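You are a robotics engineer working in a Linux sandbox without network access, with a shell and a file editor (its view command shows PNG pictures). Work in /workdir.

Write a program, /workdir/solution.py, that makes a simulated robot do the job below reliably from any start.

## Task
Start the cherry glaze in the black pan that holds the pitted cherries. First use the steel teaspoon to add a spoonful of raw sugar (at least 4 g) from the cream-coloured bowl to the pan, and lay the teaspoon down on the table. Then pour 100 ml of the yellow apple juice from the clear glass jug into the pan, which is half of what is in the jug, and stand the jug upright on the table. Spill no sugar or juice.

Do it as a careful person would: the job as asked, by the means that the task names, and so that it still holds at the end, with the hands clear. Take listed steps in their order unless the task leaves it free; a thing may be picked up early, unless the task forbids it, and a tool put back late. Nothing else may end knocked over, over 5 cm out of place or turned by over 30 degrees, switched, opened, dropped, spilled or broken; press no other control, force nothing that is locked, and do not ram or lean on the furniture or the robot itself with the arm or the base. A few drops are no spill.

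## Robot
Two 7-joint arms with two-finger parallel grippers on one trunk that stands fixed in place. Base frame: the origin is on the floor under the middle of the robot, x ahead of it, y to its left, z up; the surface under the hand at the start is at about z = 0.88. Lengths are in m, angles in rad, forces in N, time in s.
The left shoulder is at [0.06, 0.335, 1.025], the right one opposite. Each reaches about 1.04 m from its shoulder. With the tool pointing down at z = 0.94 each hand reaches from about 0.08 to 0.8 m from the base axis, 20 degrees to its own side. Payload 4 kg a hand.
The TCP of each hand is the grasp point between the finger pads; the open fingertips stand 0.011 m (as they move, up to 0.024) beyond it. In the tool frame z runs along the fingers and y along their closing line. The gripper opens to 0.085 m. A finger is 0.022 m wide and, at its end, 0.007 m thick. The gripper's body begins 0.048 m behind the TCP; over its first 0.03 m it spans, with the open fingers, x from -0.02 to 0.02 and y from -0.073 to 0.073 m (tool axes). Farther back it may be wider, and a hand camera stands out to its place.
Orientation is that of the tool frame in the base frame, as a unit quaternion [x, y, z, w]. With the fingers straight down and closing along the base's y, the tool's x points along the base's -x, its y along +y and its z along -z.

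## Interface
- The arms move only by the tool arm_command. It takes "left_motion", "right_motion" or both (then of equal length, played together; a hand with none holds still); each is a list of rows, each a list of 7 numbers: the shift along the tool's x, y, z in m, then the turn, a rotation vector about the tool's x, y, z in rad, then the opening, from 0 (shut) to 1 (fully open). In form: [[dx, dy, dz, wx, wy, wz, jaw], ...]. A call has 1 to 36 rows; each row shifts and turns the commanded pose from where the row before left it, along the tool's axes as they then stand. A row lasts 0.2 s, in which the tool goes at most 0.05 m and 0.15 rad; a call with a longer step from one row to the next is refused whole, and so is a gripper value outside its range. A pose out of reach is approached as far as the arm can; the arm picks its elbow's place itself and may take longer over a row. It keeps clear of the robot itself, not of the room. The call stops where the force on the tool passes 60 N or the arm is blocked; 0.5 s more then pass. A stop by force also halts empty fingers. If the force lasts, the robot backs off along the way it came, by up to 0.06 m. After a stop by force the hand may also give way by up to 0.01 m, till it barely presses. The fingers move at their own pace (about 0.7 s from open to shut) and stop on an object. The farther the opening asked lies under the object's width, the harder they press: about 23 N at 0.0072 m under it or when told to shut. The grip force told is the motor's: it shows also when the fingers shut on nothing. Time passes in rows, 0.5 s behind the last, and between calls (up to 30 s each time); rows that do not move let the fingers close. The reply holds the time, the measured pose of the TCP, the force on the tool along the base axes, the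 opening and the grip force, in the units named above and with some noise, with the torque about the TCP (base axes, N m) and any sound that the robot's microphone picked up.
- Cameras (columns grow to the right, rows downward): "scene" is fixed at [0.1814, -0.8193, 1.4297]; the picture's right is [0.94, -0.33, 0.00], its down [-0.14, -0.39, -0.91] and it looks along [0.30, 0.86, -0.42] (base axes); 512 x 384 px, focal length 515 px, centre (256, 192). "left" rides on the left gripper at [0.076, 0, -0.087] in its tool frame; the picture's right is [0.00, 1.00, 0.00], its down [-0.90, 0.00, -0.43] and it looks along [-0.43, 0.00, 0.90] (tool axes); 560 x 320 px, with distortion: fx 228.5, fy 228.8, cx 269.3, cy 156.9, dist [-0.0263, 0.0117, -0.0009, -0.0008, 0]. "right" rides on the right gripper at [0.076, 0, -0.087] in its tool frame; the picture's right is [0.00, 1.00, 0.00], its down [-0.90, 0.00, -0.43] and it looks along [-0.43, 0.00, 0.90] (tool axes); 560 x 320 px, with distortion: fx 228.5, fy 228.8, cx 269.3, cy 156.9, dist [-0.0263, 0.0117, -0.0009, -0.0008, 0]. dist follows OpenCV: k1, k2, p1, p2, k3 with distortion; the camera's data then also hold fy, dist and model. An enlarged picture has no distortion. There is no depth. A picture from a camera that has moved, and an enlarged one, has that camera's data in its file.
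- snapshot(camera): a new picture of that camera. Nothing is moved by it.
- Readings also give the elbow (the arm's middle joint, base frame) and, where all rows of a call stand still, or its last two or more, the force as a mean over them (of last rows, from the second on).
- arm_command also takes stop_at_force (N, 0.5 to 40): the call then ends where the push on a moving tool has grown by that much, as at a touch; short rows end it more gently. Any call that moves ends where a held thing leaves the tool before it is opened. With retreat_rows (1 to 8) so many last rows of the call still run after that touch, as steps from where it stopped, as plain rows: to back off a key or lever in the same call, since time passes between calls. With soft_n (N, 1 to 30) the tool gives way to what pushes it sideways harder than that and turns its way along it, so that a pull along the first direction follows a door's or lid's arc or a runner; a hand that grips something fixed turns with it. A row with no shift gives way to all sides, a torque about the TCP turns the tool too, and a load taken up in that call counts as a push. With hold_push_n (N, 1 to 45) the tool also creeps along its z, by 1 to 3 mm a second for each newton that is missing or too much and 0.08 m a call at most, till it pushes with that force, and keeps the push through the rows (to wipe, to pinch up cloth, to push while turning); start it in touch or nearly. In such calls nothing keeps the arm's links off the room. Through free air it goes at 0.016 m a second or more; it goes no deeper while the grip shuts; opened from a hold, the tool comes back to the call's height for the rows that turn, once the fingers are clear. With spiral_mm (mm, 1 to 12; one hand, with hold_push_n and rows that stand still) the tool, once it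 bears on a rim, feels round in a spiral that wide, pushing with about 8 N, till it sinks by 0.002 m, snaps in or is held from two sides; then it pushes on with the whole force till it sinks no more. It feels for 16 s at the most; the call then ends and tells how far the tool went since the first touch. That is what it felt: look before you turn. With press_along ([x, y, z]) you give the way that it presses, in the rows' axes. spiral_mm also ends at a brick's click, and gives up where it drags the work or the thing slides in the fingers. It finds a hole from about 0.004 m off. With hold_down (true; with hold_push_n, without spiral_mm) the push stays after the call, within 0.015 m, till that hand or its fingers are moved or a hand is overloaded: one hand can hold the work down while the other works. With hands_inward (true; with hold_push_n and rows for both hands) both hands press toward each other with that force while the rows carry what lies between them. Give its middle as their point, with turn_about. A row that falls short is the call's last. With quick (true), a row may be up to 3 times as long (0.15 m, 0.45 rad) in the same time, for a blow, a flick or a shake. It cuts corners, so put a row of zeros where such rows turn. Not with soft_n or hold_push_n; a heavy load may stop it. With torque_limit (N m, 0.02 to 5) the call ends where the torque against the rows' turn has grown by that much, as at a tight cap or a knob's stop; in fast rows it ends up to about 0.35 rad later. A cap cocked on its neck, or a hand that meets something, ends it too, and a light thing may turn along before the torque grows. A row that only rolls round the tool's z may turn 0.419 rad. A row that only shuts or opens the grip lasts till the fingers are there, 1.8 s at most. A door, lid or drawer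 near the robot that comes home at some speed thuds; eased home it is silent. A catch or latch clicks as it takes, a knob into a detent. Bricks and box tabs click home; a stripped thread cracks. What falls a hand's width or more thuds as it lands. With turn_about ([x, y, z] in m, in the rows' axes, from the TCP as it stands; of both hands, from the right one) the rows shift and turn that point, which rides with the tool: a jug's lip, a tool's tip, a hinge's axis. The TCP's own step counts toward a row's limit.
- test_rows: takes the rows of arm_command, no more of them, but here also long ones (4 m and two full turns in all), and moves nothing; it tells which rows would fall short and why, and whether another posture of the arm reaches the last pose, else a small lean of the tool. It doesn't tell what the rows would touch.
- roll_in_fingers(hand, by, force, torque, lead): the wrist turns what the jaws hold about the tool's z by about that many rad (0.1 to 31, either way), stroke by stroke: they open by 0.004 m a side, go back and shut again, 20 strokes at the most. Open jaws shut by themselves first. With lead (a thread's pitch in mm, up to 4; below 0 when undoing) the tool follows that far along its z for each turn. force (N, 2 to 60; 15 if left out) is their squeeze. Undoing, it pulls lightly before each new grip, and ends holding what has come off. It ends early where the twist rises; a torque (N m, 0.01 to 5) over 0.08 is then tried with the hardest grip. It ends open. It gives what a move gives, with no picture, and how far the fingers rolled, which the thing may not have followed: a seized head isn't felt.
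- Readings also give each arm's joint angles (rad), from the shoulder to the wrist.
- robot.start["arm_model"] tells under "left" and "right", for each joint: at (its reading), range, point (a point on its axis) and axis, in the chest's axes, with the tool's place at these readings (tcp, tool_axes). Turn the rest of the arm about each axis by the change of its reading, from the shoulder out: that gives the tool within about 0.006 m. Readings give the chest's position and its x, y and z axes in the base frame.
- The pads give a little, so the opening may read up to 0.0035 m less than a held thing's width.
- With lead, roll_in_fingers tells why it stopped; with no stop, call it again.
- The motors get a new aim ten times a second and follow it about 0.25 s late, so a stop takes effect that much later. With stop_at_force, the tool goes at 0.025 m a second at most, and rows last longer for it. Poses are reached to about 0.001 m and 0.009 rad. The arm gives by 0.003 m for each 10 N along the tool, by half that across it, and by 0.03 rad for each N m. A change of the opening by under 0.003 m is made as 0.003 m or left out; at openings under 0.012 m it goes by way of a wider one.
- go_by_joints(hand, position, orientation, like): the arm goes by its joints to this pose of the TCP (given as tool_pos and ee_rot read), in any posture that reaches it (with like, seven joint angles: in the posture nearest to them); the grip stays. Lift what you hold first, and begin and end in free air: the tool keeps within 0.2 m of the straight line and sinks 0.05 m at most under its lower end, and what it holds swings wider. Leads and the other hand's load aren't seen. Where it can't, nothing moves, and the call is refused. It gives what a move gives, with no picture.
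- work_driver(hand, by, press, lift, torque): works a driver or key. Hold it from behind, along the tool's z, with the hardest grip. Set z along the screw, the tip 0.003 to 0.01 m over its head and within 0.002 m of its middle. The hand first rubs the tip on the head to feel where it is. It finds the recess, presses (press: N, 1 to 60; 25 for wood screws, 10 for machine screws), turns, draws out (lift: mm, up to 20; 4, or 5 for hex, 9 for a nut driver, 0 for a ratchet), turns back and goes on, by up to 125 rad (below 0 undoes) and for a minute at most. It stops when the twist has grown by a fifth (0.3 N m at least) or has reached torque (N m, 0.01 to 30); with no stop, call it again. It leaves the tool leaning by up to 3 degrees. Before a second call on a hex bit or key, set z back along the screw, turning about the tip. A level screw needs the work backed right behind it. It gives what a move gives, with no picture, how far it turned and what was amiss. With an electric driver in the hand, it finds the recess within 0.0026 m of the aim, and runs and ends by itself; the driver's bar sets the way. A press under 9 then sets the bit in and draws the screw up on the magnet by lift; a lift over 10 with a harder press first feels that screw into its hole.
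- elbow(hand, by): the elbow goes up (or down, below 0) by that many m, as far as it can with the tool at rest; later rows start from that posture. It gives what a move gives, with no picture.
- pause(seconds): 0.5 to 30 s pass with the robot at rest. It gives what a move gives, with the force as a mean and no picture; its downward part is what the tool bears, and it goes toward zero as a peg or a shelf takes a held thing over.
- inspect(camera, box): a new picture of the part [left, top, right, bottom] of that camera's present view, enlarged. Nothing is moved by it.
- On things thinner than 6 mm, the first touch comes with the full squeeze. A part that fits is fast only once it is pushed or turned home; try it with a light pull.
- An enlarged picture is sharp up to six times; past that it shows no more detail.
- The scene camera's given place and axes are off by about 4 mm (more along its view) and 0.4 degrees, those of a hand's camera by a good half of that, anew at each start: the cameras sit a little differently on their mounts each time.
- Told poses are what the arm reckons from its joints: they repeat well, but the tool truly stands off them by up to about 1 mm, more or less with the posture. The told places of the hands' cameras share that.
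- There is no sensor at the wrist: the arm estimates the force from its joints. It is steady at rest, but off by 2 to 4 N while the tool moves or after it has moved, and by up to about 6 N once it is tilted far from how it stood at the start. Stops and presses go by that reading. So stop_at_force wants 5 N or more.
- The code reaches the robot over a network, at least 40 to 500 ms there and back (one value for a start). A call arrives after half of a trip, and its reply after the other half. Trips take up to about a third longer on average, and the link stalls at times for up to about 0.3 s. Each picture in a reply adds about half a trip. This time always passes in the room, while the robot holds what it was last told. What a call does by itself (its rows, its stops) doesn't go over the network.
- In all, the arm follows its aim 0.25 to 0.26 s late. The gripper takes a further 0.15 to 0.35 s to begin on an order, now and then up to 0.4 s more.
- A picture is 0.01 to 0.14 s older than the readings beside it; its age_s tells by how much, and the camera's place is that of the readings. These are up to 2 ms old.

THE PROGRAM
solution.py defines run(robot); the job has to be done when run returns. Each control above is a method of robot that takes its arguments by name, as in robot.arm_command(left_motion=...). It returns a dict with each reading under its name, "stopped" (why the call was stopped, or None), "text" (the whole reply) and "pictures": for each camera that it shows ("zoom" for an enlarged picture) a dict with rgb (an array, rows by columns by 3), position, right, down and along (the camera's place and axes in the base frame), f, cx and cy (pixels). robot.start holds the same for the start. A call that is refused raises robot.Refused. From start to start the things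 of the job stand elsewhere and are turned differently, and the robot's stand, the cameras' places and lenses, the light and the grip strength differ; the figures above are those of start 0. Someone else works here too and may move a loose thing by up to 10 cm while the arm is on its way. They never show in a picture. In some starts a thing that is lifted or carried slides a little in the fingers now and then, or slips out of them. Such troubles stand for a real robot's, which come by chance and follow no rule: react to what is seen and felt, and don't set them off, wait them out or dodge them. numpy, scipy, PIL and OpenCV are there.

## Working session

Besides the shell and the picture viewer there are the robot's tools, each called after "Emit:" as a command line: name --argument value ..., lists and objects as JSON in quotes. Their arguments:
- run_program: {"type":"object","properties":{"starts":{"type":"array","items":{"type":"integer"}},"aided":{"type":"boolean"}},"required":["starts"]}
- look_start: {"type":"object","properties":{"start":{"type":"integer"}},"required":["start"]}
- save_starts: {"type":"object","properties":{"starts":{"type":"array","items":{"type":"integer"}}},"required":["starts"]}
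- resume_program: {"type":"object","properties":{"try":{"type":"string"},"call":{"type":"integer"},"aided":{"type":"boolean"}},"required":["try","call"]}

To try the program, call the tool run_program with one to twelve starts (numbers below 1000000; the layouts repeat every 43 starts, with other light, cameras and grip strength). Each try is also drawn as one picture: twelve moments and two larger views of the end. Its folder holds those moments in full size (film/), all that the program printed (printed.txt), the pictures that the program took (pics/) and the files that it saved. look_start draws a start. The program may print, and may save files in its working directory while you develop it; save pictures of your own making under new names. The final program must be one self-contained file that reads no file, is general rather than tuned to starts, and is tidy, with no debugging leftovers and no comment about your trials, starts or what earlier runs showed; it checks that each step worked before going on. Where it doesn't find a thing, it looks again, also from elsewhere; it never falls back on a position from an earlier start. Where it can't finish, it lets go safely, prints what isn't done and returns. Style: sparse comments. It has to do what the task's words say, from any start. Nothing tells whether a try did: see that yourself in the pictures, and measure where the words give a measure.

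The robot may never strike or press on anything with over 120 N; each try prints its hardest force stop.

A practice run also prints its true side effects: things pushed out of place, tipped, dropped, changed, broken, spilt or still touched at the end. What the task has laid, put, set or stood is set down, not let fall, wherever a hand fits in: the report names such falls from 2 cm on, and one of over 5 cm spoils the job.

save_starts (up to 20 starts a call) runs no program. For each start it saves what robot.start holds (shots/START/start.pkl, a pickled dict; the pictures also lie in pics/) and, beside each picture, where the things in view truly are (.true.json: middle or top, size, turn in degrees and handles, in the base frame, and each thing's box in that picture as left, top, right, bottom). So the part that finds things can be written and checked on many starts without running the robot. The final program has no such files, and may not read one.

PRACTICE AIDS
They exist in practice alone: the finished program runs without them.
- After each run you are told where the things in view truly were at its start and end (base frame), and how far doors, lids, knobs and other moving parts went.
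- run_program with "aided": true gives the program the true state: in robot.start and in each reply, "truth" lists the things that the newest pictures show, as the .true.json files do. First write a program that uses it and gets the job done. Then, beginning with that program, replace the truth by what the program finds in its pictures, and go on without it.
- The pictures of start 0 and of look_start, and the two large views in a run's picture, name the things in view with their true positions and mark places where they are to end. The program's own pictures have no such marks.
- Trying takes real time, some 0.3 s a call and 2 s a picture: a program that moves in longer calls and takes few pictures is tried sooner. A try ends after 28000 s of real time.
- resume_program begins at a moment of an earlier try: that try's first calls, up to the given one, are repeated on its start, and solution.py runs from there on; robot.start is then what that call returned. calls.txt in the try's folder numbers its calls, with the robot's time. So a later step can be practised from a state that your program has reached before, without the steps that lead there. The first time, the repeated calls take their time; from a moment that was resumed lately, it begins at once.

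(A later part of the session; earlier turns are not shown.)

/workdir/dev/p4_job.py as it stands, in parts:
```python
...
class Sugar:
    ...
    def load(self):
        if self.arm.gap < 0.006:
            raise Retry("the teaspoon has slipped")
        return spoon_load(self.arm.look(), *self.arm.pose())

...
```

Emit:
run_program --starts '[5,9,13,22,27,28,36,41,6,19,35,23]' --aided true

```text
start 5: the program ran to its end; ended at 100 s after 57 calls; force stops 0; side effects: none; picture: runs/026_start5/film.png
truly, at the start (base frame, m): teaspoon middle [0.382, 0.305, 0.887], turned 101.0 degrees; cream sugar bowl middle [0.61, 0.25, 0.905], turned -90.0 degrees; black pan middle [0.53, -0.045, 0.933], turned -90.0 degrees; glass juice jug middle [0.63, -0.213, 0.948], turned -90.0 degrees; pitted cherry middle [0.505, 0.114, 0.895], turned 32.0 degrees; pitted cherry middle [0.487, 0.093, 0.895], turned -30.0 degrees; pitted cherry middle [0.531, 0.121, 0.895], turned -51.0 degrees; pitted cherry middle [0.477, 0.071, 0.895], turned -2.0 degrees; pitted cherry middle [0.519, 0.098, 0.895], turned -103.0 degrees; pitted cherry middle [0.505, 0.072, 0.895], turned -78.0 degrees; pitted cherry middle [0.544, 0.096, 0.895], turned 180.0 degrees; pitted cherry middle [0.563, 0.113, 0.895], turned -143.0 degrees; pitted cherry middle [0.536, 0.069, 0.896], turned -159.0 degrees; pitted cherry middle [0.583, 0.098, 0.895], turned 102.0 degrees; pitted cherry middle [0.568, 0.074, 0.895], turned 127.0 degrees; pitted cherry middle [0.577, 0.053, 0.895], turned 81.0 degrees
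truly, at the end (base frame, m): teaspoon middle [0.448, 0.303, 0.887], turned -105.0 degrees; cream sugar bowl middle [0.609, 0.248, 0.905], turned -90.0 degrees; black pan middle [0.53, -0.045, 0.933], turned -90.0 degrees; glass juice jug middle [0.63, -0.213, 0.948], turned -90.0 degrees; pitted cherry middle [0.505, 0.114, 0.895], turned 32.0 degrees; pitted cherry middle [0.531, 0.121, 0.895], turned -51.0 degrees; pitted cherry middle [0.487, 0.093, 0.895], turned -30.0 degrees; pitted cherry middle [0.519, 0.098, 0.895], turned -103.0 degrees; pitted cherry middle [0.477, 0.071, 0.895], turned -2.0 degrees; pitted cherry middle [0.563, 0.113, 0.895], turned -143.0 degrees; pitted cherry middle [0.544, 0.096, 0.895], turned 180.0 degrees; pitted cherry middle [0.505, 0.072, 0.895], turned -78.0 degrees; pitted cherry middle [0.536, 0.069, 0.896], turned -159.0 degrees; pitted cherry middle [0.568, 0.074, 0.895], turned 127.0 degrees; beef short rib middle [0.606, -0.617, 0.907], turned 10.0 degrees; pitted cherry middle [0.593, 0.072, 0.895], turned 50.0 degrees
Trouble: the left hand falls short
Trouble: the left hand falls short
Trouble: the left hand falls short
Trouble: the left hand falls short
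Trouble: the left hand falls short
Trouble: the left hand falls short
Trouble: the left hand falls short
Not done: pour 100 ml of juice into the pan
t 99.6

start 9: the program ran to its end; ended at 252 s after 147 calls; force stops 0; side effects: none; picture: runs/026_start9/film.png
truly, at the start (base frame, m): teaspoon middle [0.455, 0.29, 0.887], turned -31.0 degrees; cream sugar bowl middle [0.61, 0.25, 0.905], turned -90.0 degrees; black pan middle [0.53, -0.045, 0.933], turned -90.0 degrees; wooden table top [0.65, 0.1, 0.88], turned -90.0 degrees; glass juice jug middle [0.63, -0.213, 0.948], turned -90.0 degrees; pitted cherry middle [0.477, 0.071, 0.895], turned -2.0 degrees; pitted cherry middle [0.505, 0.072, 0.895], turned -78.0 degrees; pitted cherry middle [0.487, 0.093, 0.895], turned -30.0 degrees; pitted cherry middle [0.505, 0.114, 0.895], turned 32.0 degrees; pitted cherry middle [0.536, 0.069, 0.896], turned -159.0 degrees; pitted cherry middle [0.519, 0.098, 0.895], turned -103.0 degrees; pitted cherry middle [0.531, 0.121, 0.895], turned -51.0 degrees; pitted cherry middle [0.577, 0.053, 0.895], turned 81.0 degrees; pitted cherry middle [0.544, 0.096, 0.895], turned 180.0 degrees; pitted cherry middle [0.568, 0.074, 0.895], turned 127.0 degrees; pitted cherry middle [0.563, 0.113, 0.895], turned -143.0 degrees
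truly, at the end (base frame, m): teaspoon middle [0.456, 0.299, 0.887], turned -106.0 degrees; cream sugar bowl middle [0.61, 0.25, 0.905], turned -90.0 degrees; black pan middle [0.53, -0.045, 0.933], turned -90.0 degrees; wooden table top [0.65, 0.1, 0.88], turned -90.0 degrees; glass juice jug middle [0.63, -0.215, 0.948], turned -93.0 degrees; lime middle [0.8, -0.295, 0.924], turned -87.0 degrees; lime middle [0.833, -0.242, 0.925], turned -92.0 degrees; lime middle [0.814, -0.371, 0.925], turned -90.0 degrees; green apple middle [0.861, -0.315, 0.935], turned -90.0 degrees; lime middle [0.914, -0.337, 0.961], turned -75.0 degrees; green apple middle [0.909, -0.248, 0.936], turned -90.0 degrees; red cherry middle [0.705, 0.393, 0.896], turned 160.0 degrees; red cherry middle [0.711, 0.367, 0.896], turned -149.0 degrees; green apple middle [0.896, -0.392, 0.934], turned -90.0 degrees; red cherry middle [0.723, 0.413, 0.896], turned 110.0 degrees; red cherry middle [0.735, 0.384, 0.896], turned -100.0 degrees
Trouble: the jug has slid in the fingers
Done, with 0 ml of juice poured
t 251.9

start 13: the program ran to its end; ended at 216 s after 137 calls; force stops 0; side effects: none; picture: runs/026_start13/film.png
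truly, at the start (base frame, m): teaspoon middle [0.392, 0.266, 0.887], turned 52.0 degrees; cream sugar bowl middle [0.61, 0.2, 0.905], turned -90.0 degrees; black pan middle [0.53, -0.095, 0.933], turned -90.0 degrees; wooden table top [0.65, 0.05, 0.88], turned -90.0 degrees; glass juice jug middle [0.63, -0.263, 0.948], turned -90.0 degrees; pitted cherry middle [0.487, 0.043, 0.895], turned -30.0 degrees; pitted cherry middle [0.505, 0.064, 0.895], turned 32.0 degrees; pitted cherry middle [0.477, 0.021, 0.895], turned -2.0 degrees; pitted cherry middle [0.531, 0.071, 0.895], turned -51.0 degrees; pitted cherry middle [0.519, 0.048, 0.895], turned -103.0 degrees; pitted cherry middle [0.505, 0.022, 0.895], turned -78.0 degrees; pitted cherry middle [0.544, 0.046, 0.895], turned 180.0 degrees; pitted cherry middle [0.563, 0.063, 0.895], turned -143.0 degrees; pitted cherry middle [0.536, 0.019, 0.896], turned -159.0 degrees; pitted cherry middle [0.568, 0.024, 0.895], turned 127.0 degrees; pitted cherry middle [0.583, 0.048, 0.895], turned 102.0 degrees
truly, at the end (base frame, m): teaspoon middle [0.448, 0.32, 0.887], turned -105.0 degrees; cream sugar bowl middle [0.609, 0.196, 0.905], turned -90.0 degrees; black pan middle [0.53, -0.095, 0.933], turned -90.0 degrees; wooden table top [0.65, 0.05, 0.88], turned -90.0 degrees; glass juice jug middle [0.633, -0.262, 0.948], turned -92.0 degrees; lime middle [0.8, -0.345, 0.924], turned -87.0 degrees; lime middle [0.833, -0.292, 0.925], turned -92.0 degrees; lime middle [0.814, -0.421, 0.925], turned -90.0 degrees; green apple middle [0.861, -0.365, 0.935], turned -90.0 degrees; green apple middle [0.909, -0.298, 0.936], turned -90.0 degrees; lime middle [0.914, -0.387, 0.961], turned -75.0 degrees; green apple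 middle [0.896, -0.442, 0.934], turned -90.0 degrees; red cherry middle [0.705, 0.343, 0.896], turned 160.0 degrees; red cherry middle [0.711, 0.317, 0.896], turned -149.0 degrees; red cherry middle [0.723, 0.363, 0.896], turned 110.0 degrees; steel stone dish middle [0.705, 0.49, 0.895], turned -90.0 degrees
Trouble: the teaspoon is not where it was
Done, with 0 ml of juice poured
t 215.6

start 22: the program ran to its end; ended at 212 s after 157 calls; force stops 0; side effects: none; picture: runs/026_start22/film.png
truly, at the start (base frame, m): teaspoon middle [0.395, 0.34, 0.887], turned 140.0 degrees; cream sugar bowl middle [0.56, 0.2, 0.905], turned -90.0 degrees; black pan middle [0.48, -0.095, 0.933], turned -90.0 degrees; wooden table top [0.6, 0.05, 0.88], turned -90.0 degrees; glass juice jug middle [0.58, -0.263, 0.948], turned -90.0 degrees; pitted cherry middle [0.427, 0.022, 0.895], turned -2.0 degrees; pitted cherry middle [0.455, 0.022, 0.895], turned -78.0 degrees; pitted cherry middle [0.437, 0.043, 0.895], turned -30.0 degrees; pitted cherry middle [0.486, 0.019, 0.896], turned -159.0 degrees; pitted cherry middle [0.469, 0.048, 0.895], turned -103.0 degrees; pitted cherry middle [0.455, 0.064, 0.895], turned 32.0 degrees; pitted cherry middle [0.494, 0.046, 0.895], turned 180.0 degrees; pitted cherry middle [0.527, 0.003, 0.895], turned 81.0 degrees; pitted cherry middle [0.518, 0.024, 0.895], turned 127.0 degrees; pitted cherry middle [0.481, 0.071, 0.895], turned -51.0 degrees; pitted cherry middle [0.55, -0.003, 0.895], turned 153.0 degrees
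truly, at the end (base frame, m): teaspoon middle [0.389, 0.342, 0.887], turned -128.0 degrees; cream sugar bowl middle [0.559, 0.199, 0.905], turned -91.0 degrees; black pan middle [0.48, -0.095, 0.933], turned -90.0 degrees; wooden table top [0.6, 0.05, 0.88], turned -90.0 degrees; glass juice jug middle [0.575, -0.156, 0.948], turned -73.0 degrees; pitted cherry middle [0.55, -0.003, 0.895], turned 153.0 degrees; lime middle [0.75, -0.344, 0.924], turned -87.0 degrees; pitted cherry middle [0.527, 0.003, 0.895], turned 81.0 degrees; lime middle [0.784, -0.292, 0.925], turned -92.0 degrees; pitted cherry middle [0.543, 0.022, 0.895], turned 50.0 degrees; pitted cherry middle [0.518, 0.024, 0.895], turned 127.0 degrees; pitted cherry middle [0.486, 0.019, 0.896], turned -159.0 degrees; pitted cherry middle [0.455, 0.022, 0.895], turned -78.0 degrees; pitted cherry middle [0.533, 0.048, 0.895], turned 102.0 degrees; red cherry middle [0.655, 0.343, 0.896], turned 160.0 degrees; pitted cherry middle [0.494, 0.046, 0.895], turned 180.0 degrees
Trouble: the jug has slid in the fingers
Done, with 0 ml of juice poured
t 211.5

start 27: the program ran to its end; ended at 228 s after 149 calls; force stops 0; side effects: none; picture: runs/026_start27/film.png
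truly, at the start (base frame, m): teaspoon middle [0.437, 0.29, 0.887], turned 105.0 degrees; cream sugar bowl middle [0.604, 0.149, 0.905], turned 5.0 degrees; black pan middle [0.58, -0.145, 0.933], turned -90.0 degrees; wooden table top [0.7, 0.0, 0.88], turned -90.0 degrees; glass juice jug middle [0.68, -0.313, 0.948], turned -90.0 degrees; pitted cherry middle [0.527, -0.029, 0.895], turned -2.0 degrees; pitted cherry middle [0.555, -0.028, 0.895], turned -78.0 degrees; pitted cherry middle [0.537, -0.007, 0.895], turned -30.0 degrees; pitted cherry middle [0.586, -0.031, 0.896], turned -159.0 degrees; pitted cherry middle [0.555, 0.014, 0.895], turned 32.0 degrees; pitted cherry middle [0.569, -0.002, 0.895], turned -103.0 degrees; pitted cherry middle [0.581, 0.021, 0.895], turned -51.0 degrees; pitted cherry middle [0.627, -0.047, 0.895], turned 81.0 degrees; pitted cherry middle [0.594, -0.004, 0.895], turned 180.0 degrees; pitted cherry middle [0.618, -0.026, 0.895], turned 127.0 degrees; pitted cherry middle [0.65, -0.054, 0.895], turned 153.0 degrees
truly, at the end (base frame, m): teaspoon middle [0.493, 0.306, 0.887], turned -105.0 degrees; cream sugar bowl middle [0.604, 0.147, 0.905], turned 4.0 degrees; black pan middle [0.58, -0.145, 0.933], turned -90.0 degrees; wooden table top [0.7, 0.0, 0.88], turned -90.0 degrees; glass juice jug middle [0.683, -0.317, 0.948], turned -90.0 degrees; lime middle [0.85, -0.395, 0.924], turned -87.0 degrees; lime middle [0.883, -0.342, 0.925], turned -92.0 degrees; lime middle [0.864, -0.471, 0.925], turned -90.0 degrees; green apple middle [0.911, -0.415, 0.935], turned -90.0 degrees; lime middle [0.964, -0.437, 0.961], turned -75.0 degrees; green apple middle [0.959, -0.348, 0.936], turned -90.0 degrees; green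 apple middle [0.946, -0.492, 0.934], turned -90.0 degrees; pitted cherry middle [0.65, -0.054, 0.895], turned 153.0 degrees; lime middle [0.985, -0.405, 0.924], turned -91.0 degrees; lime middle [0.977, -0.278, 0.926], turned -93.0 degrees; pitted cherry middle [0.627, -0.047, 0.895], turned 81.0 degrees
Trouble: the teaspoon sits askew in the fingers
Done, with 0 ml of juice poured
t 227.7

start 28: the program ran to its end; ended at 236 s after 129 calls; force stops 0; side effects: none; picture: runs/026_start28/film.png
truly, at the start (base frame, m): teaspoon middle [0.512, 0.358, 0.887], turned 64.0 degrees; cream sugar bowl middle [0.66, 0.2, 0.905], turned -90.0 degrees; black pan middle [0.58, -0.095, 0.933], turned -90.0 degrees; wooden table top [0.7, 0.05, 0.88], turned -90.0 degrees; glass juice jug middle [0.68, -0.263, 0.948], turned -90.0 degrees; pitted cherry middle [0.555, 0.064, 0.895], turned 32.0 degrees; pitted cherry middle [0.537, 0.043, 0.895], turned -30.0 degrees; pitted cherry middle [0.581, 0.071, 0.895], turned -51.0 degrees; pitted cherry middle [0.527, 0.022, 0.895], turned -2.0 degrees; pitted cherry middle [0.569, 0.048, 0.895], turned -103.0 degrees; pitted cherry middle [0.555, 0.022, 0.895], turned -78.0 degrees; pitted cherry middle [0.594, 0.046, 0.895], turned 180.0 degrees; pitted cherry middle [0.613, 0.063, 0.895], turned -143.0 degrees; pitted cherry middle [0.586, 0.019, 0.896], turned -159.0 degrees; pitted cherry middle [0.633, 0.048, 0.895], turned 102.0 degrees; pitted cherry middle [0.618, 0.024, 0.895], turned 127.0 degrees
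truly, at the end (base frame, m): teaspoon middle [0.514, 0.363, 0.887], turned -105.0 degrees; cream sugar bowl middle [0.659, 0.198, 0.905], turned -91.0 degrees; black pan middle [0.58, -0.095, 0.933], turned -90.0 degrees; wooden table top [0.7, 0.05, 0.88], turned -90.0 degrees; glass juice jug middle [0.68, -0.257, 0.948], turned -90.0 degrees; lime middle [0.85, -0.344, 0.924], turned -87.0 degrees; lime middle [0.884, -0.292, 0.925], turned -92.0 degrees; lime middle [0.864, -0.421, 0.925], turned -90.0 degrees; green apple middle [0.911, -0.365, 0.935], turned -90.0 degrees; green apple middle [0.959, -0.298, 0.936], turned -90.0 degrees; lime middle [0.964, -0.387, 0.961], turned -75.0 degrees; green apple middle [0.946, -0.442, 0.934], turned -90.0 degrees; pitted cherry middle [0.65, -0.003, 0.895], turned 153.0 degrees; pitted cherry middle [0.627, 0.003, 0.895], turned 81.0 degrees; lime middle [0.977, -0.228, 0.926], turned -93.0 degrees; lime middle [0.985, -0.355, 0.924], turned -91.0 degrees
Done, with 0 ml of juice poured
t 235.4

start 36: the program ran to its end; ended at 221 s after 142 calls; force stops 0; side effects: none; picture: runs/026_start36/film.png
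truly, at the start (base frame, m): teaspoon middle [0.408, 0.325, 0.887], turned 17.0 degrees; cream sugar bowl middle [0.56, 0.15, 0.905], turned -90.0 degrees; black pan middle [0.48, -0.145, 0.933], turned -90.0 degrees; wooden table top [0.6, 0.0, 0.88], turned -90.0 degrees; glass juice jug middle [0.58, -0.313, 0.948], turned -90.0 degrees; pitted cherry middle [0.427, -0.029, 0.895], turned -2.0 degrees; pitted cherry middle [0.455, -0.028, 0.895], turned -78.0 degrees; pitted cherry middle [0.486, -0.031, 0.896], turned -159.0 degrees; pitted cherry middle [0.527, -0.047, 0.895], turned 81.0 degrees; pitted cherry middle [0.437, -0.007, 0.895], turned -30.0 degrees; pitted cherry middle [0.455, 0.014, 0.895], turned 32.0 degrees; pitted cherry middle [0.481, 0.021, 0.895], turned -51.0 degrees; pitted cherry middle [0.55, -0.054, 0.895], turned 153.0 degrees; pitted cherry middle [0.518, -0.026, 0.895], turned 127.0 degrees; pitted cherry middle [0.469, -0.002, 0.895], turned -103.0 degrees; pitted cherry middle [0.494, -0.004, 0.895], turned 180.0 degrees
truly, at the end (base frame, m): teaspoon middle [0.412, 0.337, 0.887], turned -105.0 degrees; cream sugar bowl middle [0.559, 0.148, 0.905], turned -91.0 degrees; black pan middle [0.48, -0.145, 0.933], turned -90.0 degrees; wooden table top [0.6, 0.0, 0.88], turned -90.0 degrees; glass juice jug middle [0.578, -0.315, 0.948], turned -90.0 degrees; lime middle [0.75, -0.395, 0.924], turned -87.0 degrees; lime middle [0.783, -0.342, 0.925], turned -92.0 degrees; lime middle [0.764, -0.471, 0.925], turned -90.0 degrees; green apple middle [0.811, -0.415, 0.935], turned -90.0 degrees; steel stone dish middle [0.655, 0.44, 0.895], turned -90.0 degrees; red cherry middle [0.655, 0.293, 0.896], turned 160.0 degrees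; red cherry middle [0.673, 0.313, 0.896], turned 110.0 degrees; lime middle [0.864, -0.437, 0.961], turned -75.0 degrees; green apple middle [0.859, -0.348, 0.936], turned -90.0 degrees; red cherry middle [0.661, 0.267, 0.896], turned -149.0 degrees; red cherry middle [0.685, 0.284, 0.896], turned -100.0 degrees
Trouble: stopped in row 10 (left hand): the held thing left the tool; the commanded pose is now the measured one
Done, with 0 ml of juice poured
t 221.1

start 41: the program ran to its end; ended at 231 s after 154 calls; force stops 0; side effects: none; picture: runs/026_start41/film.png
truly, at the start (base frame, m): teaspoon middle [0.405, 0.408, 0.887], turned 148.0 degrees; cream sugar bowl middle [0.56, 0.25, 0.905], turned -90.0 degrees; black pan middle [0.48, -0.045, 0.933], turned -90.0 degrees; wooden table top [0.6, 0.1, 0.88], turned -90.0 degrees; glass juice jug middle [0.58, -0.213, 0.948], turned -90.0 degrees; pitted cherry middle [0.427, 0.071, 0.895], turned -2.0 degrees; pitted cherry middle [0.455, 0.072, 0.895], turned -78.0 degrees; pitted cherry middle [0.437, 0.093, 0.895], turned -30.0 degrees; pitted cherry middle [0.486, 0.069, 0.896], turned -159.0 degrees; pitted cherry middle [0.469, 0.098, 0.895], turned -103.0 degrees; pitted cherry middle [0.527, 0.053, 0.895], turned 81.0 degrees; pitted cherry middle [0.455, 0.114, 0.895], turned 32.0 degrees; pitted cherry middle [0.518, 0.074, 0.895], turned 127.0 degrees; pitted cherry middle [0.494, 0.096, 0.895], turned 180.0 degrees; pitted cherry middle [0.55, 0.046, 0.895], turned 153.0 degrees; pitted cherry middle [0.543, 0.072, 0.895], turned 50.0 degrees
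truly, at the end (base frame, m): teaspoon middle [0.459, 0.457, 0.887], turned -108.0 degrees; cream sugar bowl middle [0.56, 0.25, 0.905], turned -90.0 degrees; black pan middle [0.48, -0.045, 0.933], turned -90.0 degrees; wooden table top [0.6, 0.1, 0.88], turned -90.0 degrees; glass juice jug middle [0.58, -0.213, 0.948], turned -90.0 degrees; cherry stone middle [0.644, 0.536, 0.887], turned -43.0 degrees; cherry stone middle [0.654, 0.518, 0.887], turned -168.0 degrees; cherry stone middle [0.654, 0.531, 0.887], turned 145.0 degrees; steel stone dish middle [0.655, 0.54, 0.895], turned -90.0 degrees; cherry stone middle [0.655, 0.544, 0.887], turned 98.0 degrees; cherry stone middle [0.668, 0.524, 0.887], turned -27.0 degrees; red cherry middle [0.655, 0.393, 0.896], turned 160.0 degrees; cherry stone middle [0.667, 0.536, 0.887], turned -74.0 degrees; red cherry middle [0.673, 0.413, 0.896], turned 110.0 degrees; red cherry middle [0.661, 0.367, 0.896], turned -149.0 degrees; red cherry middle [0.685, 0.384, 0.896], turned -100.0 degrees
Trouble: the teaspoon sits askew in the fingers
Trouble: the teaspoon has slipped
Trouble: the teaspoon sits askew in the fingers
Trouble: the teaspoon sits askew in the fingers
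Trouble: the teaspoon sits askew in the fingers
Trouble: the teaspoon sits askew in the fingers
Trouble: the teaspoon sits askew in the fingers
Not done: add a spoonful of sugar to the pan; lay the teaspoon on the table; pour 100 ml of juice into the pan
t 230.9

start 6: the program ran to its end; ended at 225 s after 143 calls; force stops 0; side effects: none; picture: runs/026_start6/film.png
truly, at the start (base frame, m): teaspoon middle [0.524, 0.325, 0.887], turned 158.0 degrees; cream sugar bowl middle [0.66, 0.15, 0.905], turned -90.0 degrees; black pan middle [0.58, -0.145, 0.933], turned -90.0 degrees; wooden table top [0.7, 0.0, 0.88], turned -90.0 degrees; glass juice jug middle [0.68, -0.313, 0.948], turned -90.0 degrees; pitted cherry middle [0.527, -0.028, 0.895], turned -2.0 degrees; pitted cherry middle [0.555, -0.028, 0.895], turned -78.0 degrees; pitted cherry middle [0.537, -0.007, 0.895], turned -30.0 degrees; pitted cherry middle [0.586, -0.031, 0.896], turned -159.0 degrees; pitted cherry middle [0.569, -0.002, 0.895], turned -103.0 degrees; pitted cherry middle [0.555, 0.014, 0.895], turned 32.0 degrees; pitted cherry middle [0.627, -0.047, 0.895], turned 81.0 degrees; pitted cherry middle [0.594, -0.004, 0.895], turned 180.0 degrees; pitted cherry middle [0.618, -0.026, 0.895], turned 127.0 degrees; pitted cherry middle [0.65, -0.053, 0.895], turned 153.0 degrees; pitted cherry middle [0.581, 0.021, 0.895], turned -51.0 degrees
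truly, at the end (base frame, m): teaspoon middle [0.51, 0.213, 0.887], turned -102.0 degrees; cream sugar bowl middle [0.66, 0.15, 0.905], turned -90.0 degrees; black pan middle [0.58, -0.145, 0.933], turned -90.0 degrees; wooden table top [0.7, 0.0, 0.88], turned -90.0 degrees; glass juice jug middle [0.68, -0.313, 0.948], turned -90.0 degrees; pitted cherry middle [0.581, 0.021, 0.895], turned -51.0 degrees; pitted cherry middle [0.555, 0.014, 0.895], turned 32.0 degrees; red cherry middle [0.755, 0.293, 0.896], turned 160.0 degrees; red cherry middle [0.761, 0.267, 0.896], turned -149.0 degrees; pitted cherry middle [0.613, 0.013, 0.895], turned -143.0 degrees; pitted cherry middle [0.569, -0.002, 0.895], turned -103.0 degrees; pitted cherry middle [0.537, -0.007, 0.895], turned -30.0 degrees; pitted cherry middle [0.594, -0.004, 0.895], turned 180.0 degrees; red cherry middle [0.784, 0.254, 0.896], turned -90.0 degrees; red cherry middle [0.785, 0.284, 0.896], turned -100.0 degrees; white cherry bowl middle [0.785, 0.285, 0.901], turned -90.0 degrees
Trouble: stopped in row 6 (left hand): the held thing left the tool; the commanded pose is now the measured one
Trouble: the teaspoon sits askew in the fingers
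Trouble: the fingers missed the teaspoon's handle
Trouble: the teaspoon sits askew in the fingers
Trouble: the teaspoon sits askew in the fingers
Trouble: the teaspoon sits askew in the fingers
Trouble: the teaspoon sits askew in the fingers
Not done: add a spoonful of sugar to the pan; lay the teaspoon on the table; pour 100 ml of juice into the pan
t 224.4

start 19: the program ran to its end; ended at 210 s after 127 calls; force stops 0; side effects: none; picture: runs/026_start19/film.png
truly, at the start (base frame, m): teaspoon middle [0.474, 0.285, 0.887], turned 158.0 degrees; cream sugar bowl middle [0.61, 0.15, 0.905], turned -90.0 degrees; black pan middle [0.53, -0.145, 0.933], turned -90.0 degrees; wooden table top [0.65, 0.0, 0.88], turned -90.0 degrees; glass juice jug middle [0.63, -0.313, 0.948], turned -90.0 degrees; pitted cherry middle [0.477, -0.029, 0.895], turned -2.0 degrees; pitted cherry middle [0.505, 0.014, 0.895], turned 32.0 degrees; pitted cherry middle [0.487, -0.007, 0.895], turned -30.0 degrees; pitted cherry middle [0.505, -0.028, 0.895], turned -78.0 degrees; pitted cherry middle [0.531, 0.021, 0.895], turned -51.0 degrees; pitted cherry middle [0.519, -0.002, 0.895], turned -103.0 degrees; pitted cherry middle [0.536, -0.031, 0.896], turned -159.0 degrees; pitted cherry middle [0.544, -0.004, 0.895], turned 180.0 degrees; pitted cherry middle [0.563, 0.013, 0.895], turned -143.0 degrees; pitted cherry middle [0.577, -0.047, 0.895], turned 81.0 degrees; pitted cherry middle [0.568, -0.026, 0.895], turned 127.0 degrees
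truly, at the end (base frame, m): teaspoon middle [0.476, 0.284, 0.887], turned -106.0 degrees; cream sugar bowl middle [0.609, 0.148, 0.905], turned -91.0 degrees; black pan middle [0.53, -0.145, 0.933], turned -90.0 degrees; wooden table top [0.65, 0.0, 0.88], turned -90.0 degrees; glass juice jug middle [0.633, -0.306, 0.948], turned -90.0 degrees; lime middle [0.8, -0.395, 0.924], turned -87.0 degrees; lime middle [0.833, -0.342, 0.925], turned -92.0 degrees; lime middle [0.814, -0.471, 0.925], turned -90.0 degrees; green apple middle [0.861, -0.415, 0.935], turned -90.0 degrees; green apple middle [0.909, -0.348, 0.936], turned -90.0 degrees; lime middle [0.914, -0.437, 0.961], turned -75.0 degrees; steel stone dish middle [0.705, 0.44, 0.895], turned -90.0 degrees; green apple middle [0.896, -0.492, 0.934], turned -90.0 degrees; pitted cherry middle [0.6, -0.054, 0.895], turned 153.0 degrees; red cherry middle [0.705, 0.293, 0.896], turned 160.0 degrees; pitted cherry middle [0.577, -0.047, 0.895], turned 81.0 degrees
Done, with 0 ml of juice poured
t 209.8

start 35: the program ran to its end; ended at 207 s after 131 calls; force stops 0; side effects: none; picture: runs/026_start35/film.png
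truly, at the start (base frame, m): teaspoon middle [0.457, 0.362, 0.887], turned 140.0 degrees; cream sugar bowl middle [0.61, 0.2, 0.905], turned -90.0 degrees; black pan middle [0.53, -0.095, 0.933], turned -90.0 degrees; wooden table top [0.65, 0.05, 0.88], turned -90.0 degrees; glass juice jug middle [0.63, -0.263, 0.948], turned -90.0 degrees; pitted cherry middle [0.477, 0.022, 0.895], turned -2.0 degrees; pitted cherry middle [0.505, 0.022, 0.895], turned -78.0 degrees; pitted cherry middle [0.487, 0.043, 0.895], turned -30.0 degrees; pitted cherry middle [0.536, 0.019, 0.896], turned -159.0 degrees; pitted cherry middle [0.505, 0.064, 0.895], turned 32.0 degrees; pitted cherry middle [0.519, 0.048, 0.895], turned -103.0 degrees; pitted cherry middle [0.531, 0.071, 0.895], turned -51.0 degrees; pitted cherry middle [0.544, 0.046, 0.895], turned 180.0 degrees; pitted cherry middle [0.577, 0.003, 0.895], turned 81.0 degrees; pitted cherry middle [0.568, 0.024, 0.895], turned 127.0 degrees; pitted cherry middle [0.563, 0.063, 0.895], turned -143.0 degrees
truly, at the end (base frame, m): teaspoon middle [0.459, 0.359, 0.887], turned -107.0 degrees; cream sugar bowl middle [0.61, 0.2, 0.905], turned -90.0 degrees; black pan middle [0.53, -0.095, 0.933], turned -90.0 degrees; wooden table top [0.65, 0.05, 0.88], turned -90.0 degrees; glass juice jug middle [0.623, -0.258, 0.948], turned -90.0 degrees; lime middle [0.8, -0.344, 0.924], turned -87.0 degrees; lime middle [0.834, -0.292, 0.925], turned -92.0 degrees; lime middle [0.814, -0.421, 0.925], turned -90.0 degrees; green apple middle [0.861, -0.365, 0.935], turned -90.0 degrees; green apple middle [0.909, -0.298, 0.936], turned -90.0 degrees; lime middle [0.914, -0.387, 0.961], turned -75.0 degrees; red cherry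 middle [0.705, 0.343, 0.896], turned 160.0 degrees; pitted cherry middle [0.6, -0.003, 0.895], turned 153.0 degrees; red cherry middle [0.711, 0.317, 0.896], turned -149.0 degrees; green apple middle [0.896, -0.442, 0.934], turned -90.0 degrees; red cherry middle [0.723, 0.363, 0.896], turned 110.0 degrees
Done, with 0 ml of juice poured
t 206.6

start 23: the program ran to its end; ended at 255 s after 136 calls; force stops 0; side effects: none; picture: runs/026_start23/film.png
truly, at the start (base frame, m): teaspoon middle [0.479, 0.217, 0.887], turned -76.0 degrees; cream sugar bowl middle [0.66, 0.15, 0.905], turned -90.0 degrees; black pan middle [0.58, -0.145, 0.933], turned -90.0 degrees; wooden table top [0.7, 0.0, 0.88], turned -90.0 degrees; glass juice jug middle [0.68, -0.313, 0.948], turned -90.0 degrees; pitted cherry middle [0.527, -0.029, 0.895], turned -2.0 degrees; pitted cherry middle [0.537, -0.007, 0.895], turned -30.0 degrees; pitted cherry middle [0.555, -0.028, 0.895], turned -78.0 degrees; pitted cherry middle [0.555, 0.014, 0.895], turned 32.0 degrees; pitted cherry middle [0.569, -0.002, 0.895], turned -103.0 degrees; pitted cherry middle [0.586, -0.031, 0.896], turned -159.0 degrees; pitted cherry middle [0.594, -0.004, 0.895], turned 180.0 degrees; pitted cherry middle [0.581, 0.021, 0.895], turned -51.0 degrees; pitted cherry middle [0.618, -0.026, 0.895], turned 127.0 degrees; pitted cherry middle [0.627, -0.047, 0.895], turned 81.0 degrees; pitted cherry middle [0.613, 0.013, 0.895], turned -143.0 degrees
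truly, at the end (base frame, m): teaspoon middle [0.496, 0.217, 0.887], turned -105.0 degrees; cream sugar bowl middle [0.659, 0.147, 0.905], turned -92.0 degrees; black pan middle [0.58, -0.145, 0.933], turned -90.0 degrees; wooden table top [0.7, 0.0, 0.88], turned -90.0 degrees; glass juice jug middle [0.679, -0.305, 0.948], turned -90.0 degrees; lime middle [0.85, -0.395, 0.924], turned -87.0 degrees; lime middle [0.883, -0.342, 0.925], turned -92.0 degrees; lime middle [0.864, -0.471, 0.925], turned -90.0 degrees; green apple middle [0.911, -0.415, 0.935], turned -90.0 degrees; green apple middle [0.959, -0.348, 0.936], turned -90.0 degrees; lime middle [0.964, -0.437, 0.961], turned -75.0 degrees; pitted cherry middle [0.65, -0.054, 0.895], turned 153.0 degrees; green apple middle [0.946, -0.492, 0.934], turned -90.0 degrees; pitted cherry middle [0.627, -0.047, 0.895], turned 81.0 degrees; lime middle [0.977, -0.278, 0.926], turned -93.0 degrees; lime middle [0.985, -0.405, 0.924], turned -91.0 degrees
Trouble: cannot find the jug
Done, with 0 ml of juice poured
t 255.0
```

```bash
cd /workdir; cat > dev/lg.sh <<'EOF'
#!/bin/bash
sed 's/array//g; s/np.float64//g; s/[(),]//g; s/  */ /g; s/\[\]$//; s/stopped in //; s/the force on the tool changed.*/touch/' runs/$1/log.txt
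EOF
chmod +x dev/lg.sh; echo == 5; dev/lg.sh 026_start5 | tail -22 | head -12; echo == 41; dev/lg.sh 026_start41 | grep -E "spoon|grip|stop" | cut -c1-110 | head -48; echo == 6; dev/lg.sh 026_start6 | grep -E "in_hand|grip|REACH|left the|find_spoon" | cut -c1-110 | head -34
```

```text
== 5
 93.5 -- Juice.put_down
 93.5 -- Juice.work
 94.2 REACH ['left hand out of reach approached as far as the arm can: row 1 row 1: joint 3 7 at its end 1 is at the sho']
 95.0 REACH ['left hand out of reach approached as far as the arm can: row 1 row 1: joint 3 7 at its end 1 is at the sho']
 95.0 -- FAILED
 95.0 -- Juice.put_down
 95.0 -- Juice.work
 95.8 REACH ['left hand out of reach approached as far as the arm can: row 1 row 1: joint 3 7 at its end 1 is at the sho']
 96.5 REACH ['left hand out of reach approached as far as the arm can: row 1 row 1: joint 3 7 at its end 1 is at the sho']
 96.5 -- FAILED
 96.5 -- Juice.put_down
 96.5 -- Juice.work
== 41
 5.2 #001 find_spoon [ 3. -4.3] -0.5 0 [40.8 40.4] [0.9 1.0]
 10.2 #002 find_spoon [ 1.7 -3.7] -0.2 0 [40.7 40.4] [0.89 1.0]
 12.2 #003 find_spoon [ 2.7 -4.4] -0.1 0 [40.8 40.4] [0.85 0.99]
 18.2 stop row 14 left hand: touch
 20.7 grip left 0 0.0083 z 1.4
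 25.4 #004 spoon_in_hand [3.3 0.2 1. ] [-16.2 -0.4 -2.2] 'true' [ 4.3 -0.4 0.6] 13 
 32.4 stop row 19 left hand: touch
 34.0 grip left 0.22 0.0192 z 2.3
 39.4 #005 find_spoon [ 2.5 -2. ] 2.5 13 [41.1 39.8] [0.69 0.96]
 44.7 #006 find_spoon [1.1 1.4] 1.2 13 [41. 40.1] [0.86 0.98]
 46.7 #007 find_spoon None 
 49.7 #008 find_spoon [1.8 2.6] 3.1 13 [44.8 37.2] [0.74 0.82]
 51.1 #009 find_spoon [1.4 1.9] 2.3 13 [44.7 37.1] [0.88 0.98]
 53.1 #010 find_spoon [1. 1.4] 1.5 13 [44.7 37. ] [0.79 0.98]
 59.2 stop row 14 left hand: touch
 61.7 grip left 0 0.008 z 0.6
 65.1 #011 spoon_in_hand None 
 70.5 stop row 13 left hand: touch
 71.9 grip left 0.22 0.0189 z 3.9
 77.3 #012 find_spoon [ 1.7 -3.5] 2.8 13 [45.8 45.6] [0.85 1.0]
 82.0 #013 find_spoon [2.3 0.9] 1.8 13 [45.8 46. ] [0.88 0.98]
 84.3 #014 find_spoon [1.5 0.4] 1.1 13 [45.8 45.9] [0.82 0.94]
 90.0 stop row 12 left hand: touch
 92.9 grip left 0 0.008 z 1.7
 95.3 #015 spoon_in_hand [-0. -1.1 1.4] [-16.4 -1. -2.8] 'true' [ 1.4 -1. 0.4] 13 
 102.4 stop row 20 left hand: touch
 103.8 grip left 0.22 0.0189 z 2.5
 109.2 #016 find_spoon [ 2.1 -2.2] 3.6 13 [46.1 45.6] [0.73 0.98]
 114.2 #017 find_spoon [1.8 2. ] 1.6 13 [46.1 46. ] [0.84 0.99]
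 115.7 #018 find_spoon [1.3 2.1] 1.6 13 [46. 46.] [0.79 0.94]
 121.9 stop row 14 left hand: touch
 124.5 grip left 0 0.008 z 0.5
 126.5 #019 spoon_in_hand [ 1.4 -0.1 1.1] [-15.6 -1. -2. ] 'true' [ 2.6 -0.5 0.4] 11 
 133.6 stop row 19 left hand: touch
 135.2 grip left 0.22 0.0189 z 3.0
 140.6 #020 find_spoon [ 1.6 -2.6] 4.0 13 [46.1 45.5] [0.71 0.98]
 145.9 #021 find_spoon [0.7 1.6] 2.1 13 [46. 46.] [0.85 0.98]
 148.7 #022 find_spoon [0.4 1.1] 1.8 13 [45.9 45.9] [0.79 0.91]
 154.5 stop row 12 left hand: touch
 157.0 grip left 0 0.008 z 1.5
 159.0 #023 spoon_in_hand [ 0.8 -0.4 0.7] [-15.4 -0.6 -2.3] 'true' [ 1.7 -0.9 0.5] 14 
 166.0 stop row 19 left hand: touch
 167.6 grip left 0.22 0.0189 z 2.4
 173.0 #024 find_spoon [ 1.8 -1.8] 3.6 13 [46.1 45.6] [0.69 0.97]
 178.0 #025 find_spoon [1.2 2.1] 1.2 13 [46. 46.] [0.85 0.97]
 179.5 #026 find_spoon [0.8 2.1] 1.1 13 [46. 46.] [0.79 0.93]
 185.7 stop row 14 left hand: touch
 188.3 grip left 0 0.008 z 1.3
== 6
 5.0 #001 find_spoon [ 2.5 -2.7] -1.0 0 [52.6 32.2] [0.84 1.0]
 9.2 #002 find_spoon [ 1.4 -1.4] -0.2 0 [52.5 32.4] [0.86 1.0]
 11.2 #003 find_spoon [ 3.4 -2.1] -0.3 0 [52.7 32.3] [0.82 0.93]
 20.0 grip left 0 0.0085 z 0.9
 23.0 stop row 6 left hand: the held thing left the tool; the commanded pose is now the 
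 24.8 grip left 0.22 0.0189 z 12.7
 29.6 #004 find_spoon None 
 32.8 #005 find_spoon [ 3.2 -0.5] -0.3 5 [52.5 32.4] [0.88 1.0]
 36.2 #006 find_spoon [ 2. -0.7] 0.0 5 [52.4 32.4] [0.85 0.98]
 37.9 #007 find_spoon [3.6 2. ] -2.8 18 [50.7 25.5] [0.78 0.97]
 41.5 #008 find_spoon [ 1.1 -0.7] -2.3 18 [50.4 25.2] [0.79 0.9]
 43.6 #009 find_spoon [ 3.3 -1.2] -1.8 18 [50.6 25.2] [0.75 0.86]
 52.5 grip left 0 0.0085 z 1.6
 57.2 #010 spoon_in_hand [ 1.9 1.2 -4.4] [18.5 3.8 2. ] 'true' [5.1 1. 0.4] 19 
 66.5 grip left 0.22 0.0189 z 4.7
 72.8 #011 find_spoon None 
 75.8 #012 find_spoon [2.2 1.6] 2.6 13 [52.7 21.5] [0.75 0.91]
 80.0 #013 find_spoon [-1.2 4.1] 0.9 13 [52.4 21.7] [0.78 0.97]
 82.1 #014 find_spoon [-1.2 4.9] 0.8 13 [52.4 21.8] [0.75 0.95]
 90.6 grip left 0 0.0028 z 2.3
 92.5 grip left 0.3 0.026 z 0.3
 98.4 #015 find_spoon [1.3 1. ] -3.0 18 [51.1 21.6] [0.87 0.99]
 102.8 #016 find_spoon [-1.1 1.5] -2.1 18 [50.9 21.7] [0.86 0.83]
 105.0 #017 find_spoon [-1. 1.9] -2.0 18 [50.9 21.7] [0.84 0.84]
 114.0 grip left 0 0.008 z 1.5
 116.1 #018 spoon_in_hand [-0.9 1. -4.5] [17.9 3.7 1.8] 'true' [1.6 0.7 0.2] 17 
 125.1 grip left 0.22 0.0184 z 2.6
 130.7 #019 find_spoon [0.8 0.4] -2.0 18 [51. 21.4] [0.89 0.98]
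 135.5 #020 find_spoon [-0.9 1.2] -1.9 18 [50.8 21.5] [0.84 0.84]
 137.6 #021 find_spoon [-1.1 1.6] -1.9 18 [50.8 21.6] [0.8 0.82]
 146.2 grip left 0 0.008 z 1.2
 148.3 #022 spoon_in_hand [-0.8 0.9 -5.1] [17.8 3.9 1.7] 'true' [ 1.9 1.1 -0.1] 17 
 157.6 grip left 0.22 0.0184 z 2.7
 163.1 #023 find_spoon [1.1 0.6] -1.3 18 [50.9 21.5] [0.89 0.97]
```

```bash
cd /workdir; echo == 23; dev/lg.sh 026_start23 | grep -E "find_juice|FAILED|Juice.work" | cut -c1-110; echo == 22; dev/lg.sh 026_start22 | grep -E "spoon|grip left" | cut -c1-110; echo == 5; dev/lg.sh 026_start5 | grep -m3 REACH; python3 - <<'EOF'
import pickle,glob
for r in ('026_start5','026_start28','026_start27'):
  print(r)
  for f in sorted(glob.glob('runs/%s/l_*.pkl'%r))[:12]:
    s=pickle.load(open(f,'rb'))['state']; print(f[-7:-4],[round(x,1) for x in s['left_joint angles']],[round(x,2) for x in s['left_elbow']])
EOF
```

```text
== 23
 95.9 -- Juice.work
 101.3 #011 find_juice None [0.46 0.92]
 104.1 #012 find_juice None [0.38 0.9]
 107.4 #013 find_juice None [0.42 0.84]
 112.1 #014 find_juice None [0.16 0.31]
 112.1 -- FAILED
 112.1 -- Juice.work
 116.5 #015 find_juice [-0. 4.] [0.57 0.96]
 120.1 #016 find_juice [0. 3.2] [0.62 0.91]
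 182.1 -- Juice.work
 185.6 #029 find_juice [-0.5 4.4] [0.51 0.92]
 190.6 #030 find_juice [-0.6 3.7] [0.65 1.0]
== 22
 5.1 #001 find_spoon [0.7 0.3] -0.1 0 [39.6 34. ] [0.95 1.0]
 17.1 #002 find_spoon [1.3 0.7] -0.3 0 [39.6 34.1] [0.94 0.99]
 19.0 #003 find_spoon [2.2 0.1] 0.1 0 [39.7 34. ] [0.93 1.0]
 26.7 grip left 0 0.0081 z 1.6
 35.4 #004 spoon_in_hand [-0.1 -0. 0.9] [-7.7 -0.6 -1.4] 'true' [ 2.3 -0.2 0.7] 6 
 53.4 #006 spoon_load 0.77 'true' [ 2. -0.9 0.7] 10 
 58.4 #008 spoon_load 0.78 'true' [ 2.2 -1. 1.2] 14 
 73.9 #009 spoon_load 0.01 'true' [ 1.7 -2.7 3.1] 87 
 86.3 grip left 0.22 0.0189 z -0.8
 91.0 #010 find_spoon [ 0.1 -1.1] 0.2 18 [38.9 34.1] [0.89 0.94]
== 5
 88.3 REACH ['left hand out of reach approached as far as the arm can: row 1 row 1: joint 3 7 at its end 1 is at the sho']
 89.6 REACH ['left hand out of reach approached as far as the arm can: row 1 row 1: joint 3 7 at its end 1 is at the sho']
 90.3 REACH ['left hand out of reach approached as far as the arm can: row 1 row 1: joint 3 7 at its end 1 is at the sho']
026_start5
001 [-0.6, 0.1, -0.9, 1.4, 0.1, 1.7, 2.9] [0.1, 0.37, 1.44]
002 [-1.9, -0.7, -1.5, 1.8, -0.5, 1.4, -1.3] [0.13, 0.08, 1.35]
003 [-1.9, -0.7, -1.6, 1.9, -0.6, 1.2, -1.2] [0.15, 0.06, 1.33]
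004 [-2.8, -0.5, -2.4, 1.8, -0.5, 1.1, 2.5] [0.24, 0.24, 1.39]
005 [-2.9, -0.8, -2.4, 1.0, -0.7, 1.6, 2.3] [0.35, 0.24, 1.32]
006 [-2.9, -0.8, -2.4, 1.0, -0.6, 1.6, 2.2] [0.35, 0.25, 1.32]
007 [-2.5, -0.7, -2.4, 1.3, -0.6, 1.4, 1.9] [0.26, 0.15, 1.35]
008 [-2.5, -0.7, -2.4, 1.3, -0.6, 1.4, 1.9] [0.26, 0.15, 1.35]
009 [-2.4, -0.7, -2.3, 1.3, -0.7, 1.4, 2.0] [0.25, 0.15, 1.35]
010 [-3.0, -0.1, -3.1, 1.4, -0.0, 1.7, 3.1] [0.09, 0.31, 1.45]
026_start28
001 [-0.6, 0.1, -0.9, 1.4, 0.1, 1.7, 2.9] [0.1, 0.37, 1.44]
002 [-0.1, 0.3, -0.3, 1.7, 0.3, 1.1, -1.3] [0.19, 0.35, 1.43]
003 [-0.1, 0.4, -0.3, 1.8, 0.3, 1.0, -1.5] [0.22, 0.35, 1.41]
004 [-0.8, 0.8, -1.1, 1.6, 0.6, 1.2, 1.5] [0.26, 0.56, 1.32]
005 [-0.3, 1.0, -1.0, 0.8, 0.6, 1.6, 1.5] [0.4, 0.43, 1.26]
006 [-0.3, 1.0, -1.0, 0.7, 0.6, 1.6, 1.5] [0.4, 0.43, 1.25]
007 [-0.0, 0.9, -1.0, 1.0, 0.6, 1.5, 1.1] [0.39, 0.34, 1.28]
008 [-0.0, 0.9, -1.0, 1.0, 0.6, 1.5, 1.1] [0.39, 0.34, 1.28]
009 [0.0, 0.9, -0.9, 1.0, 0.5, 1.5, 1.1] [0.39, 0.33, 1.29]
010 [-0.9, 0.5, -1.7, 1.4, 0.5, 1.8, 2.4] [0.17, 0.48, 1.4]
015 [-1.1, 0.9, -1.8, 1.1, 0.4, 1.8, 2.7] [0.19, 0.62, 1.3]
019 [-1.1, 0.9, -1.8, 1.1, 0.4, 1.8, 2.8] [0.19, 0.62, 1.3]
026_start27
001 [0.3, 0.1, 0.2, 1.4, -0.0, 1.7, 3.0] [0.09, 0.33, 1.44]
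002 [0.4, 0.3, 0.1, 1.7, 0.1, 1.3, -2.1] [0.18, 0.29, 1.43]
003 [0.4, 0.4, 0.1, 1.8, 0.1, 1.1, -2.2] [0.2, 0.27, 1.42]
004 [-0.6, 0.6, -0.8, 1.7, 0.3, 1.1, 1.6] [0.25, 0.48, 1.37]
005 [-0.9, 0.3, -1.4, 1.4, 0.3, 1.7, 2.7] [0.12, 0.42, 1.43]
006 [-0.6, 0.5, -0.8, 1.5, 0.2, 1.3, 1.6] [0.22, 0.46, 1.39]
007 [-0.6, 0.6, -0.8, 1.6, 0.3, 1.1, 1.6] [0.24, 0.47, 1.38]
008 [-0.6, 0.6, -0.8, 1.7, 0.3, 1.1, 1.6] [0.25, 0.47, 1.37]
009 [-0.2, 0.8, -0.7, 1.1, 0.3, 1.4, 1.4] [0.35, 0.39, 1.32]
010 [-0.2, 0.8, -0.7, 1.1, 0.3, 1.4, 1.4] [0.35, 0.4, 1.32]
011 [0.2, 0.9, -0.7, 0.9, 0.4, 1.5, 1.1] [0.38, 0.28, 1.29]
012 [0.2, 0.9, -0.7, 0.9, 0.4, 1.5, 1.1] [0.38, 0.28, 1.29]
```

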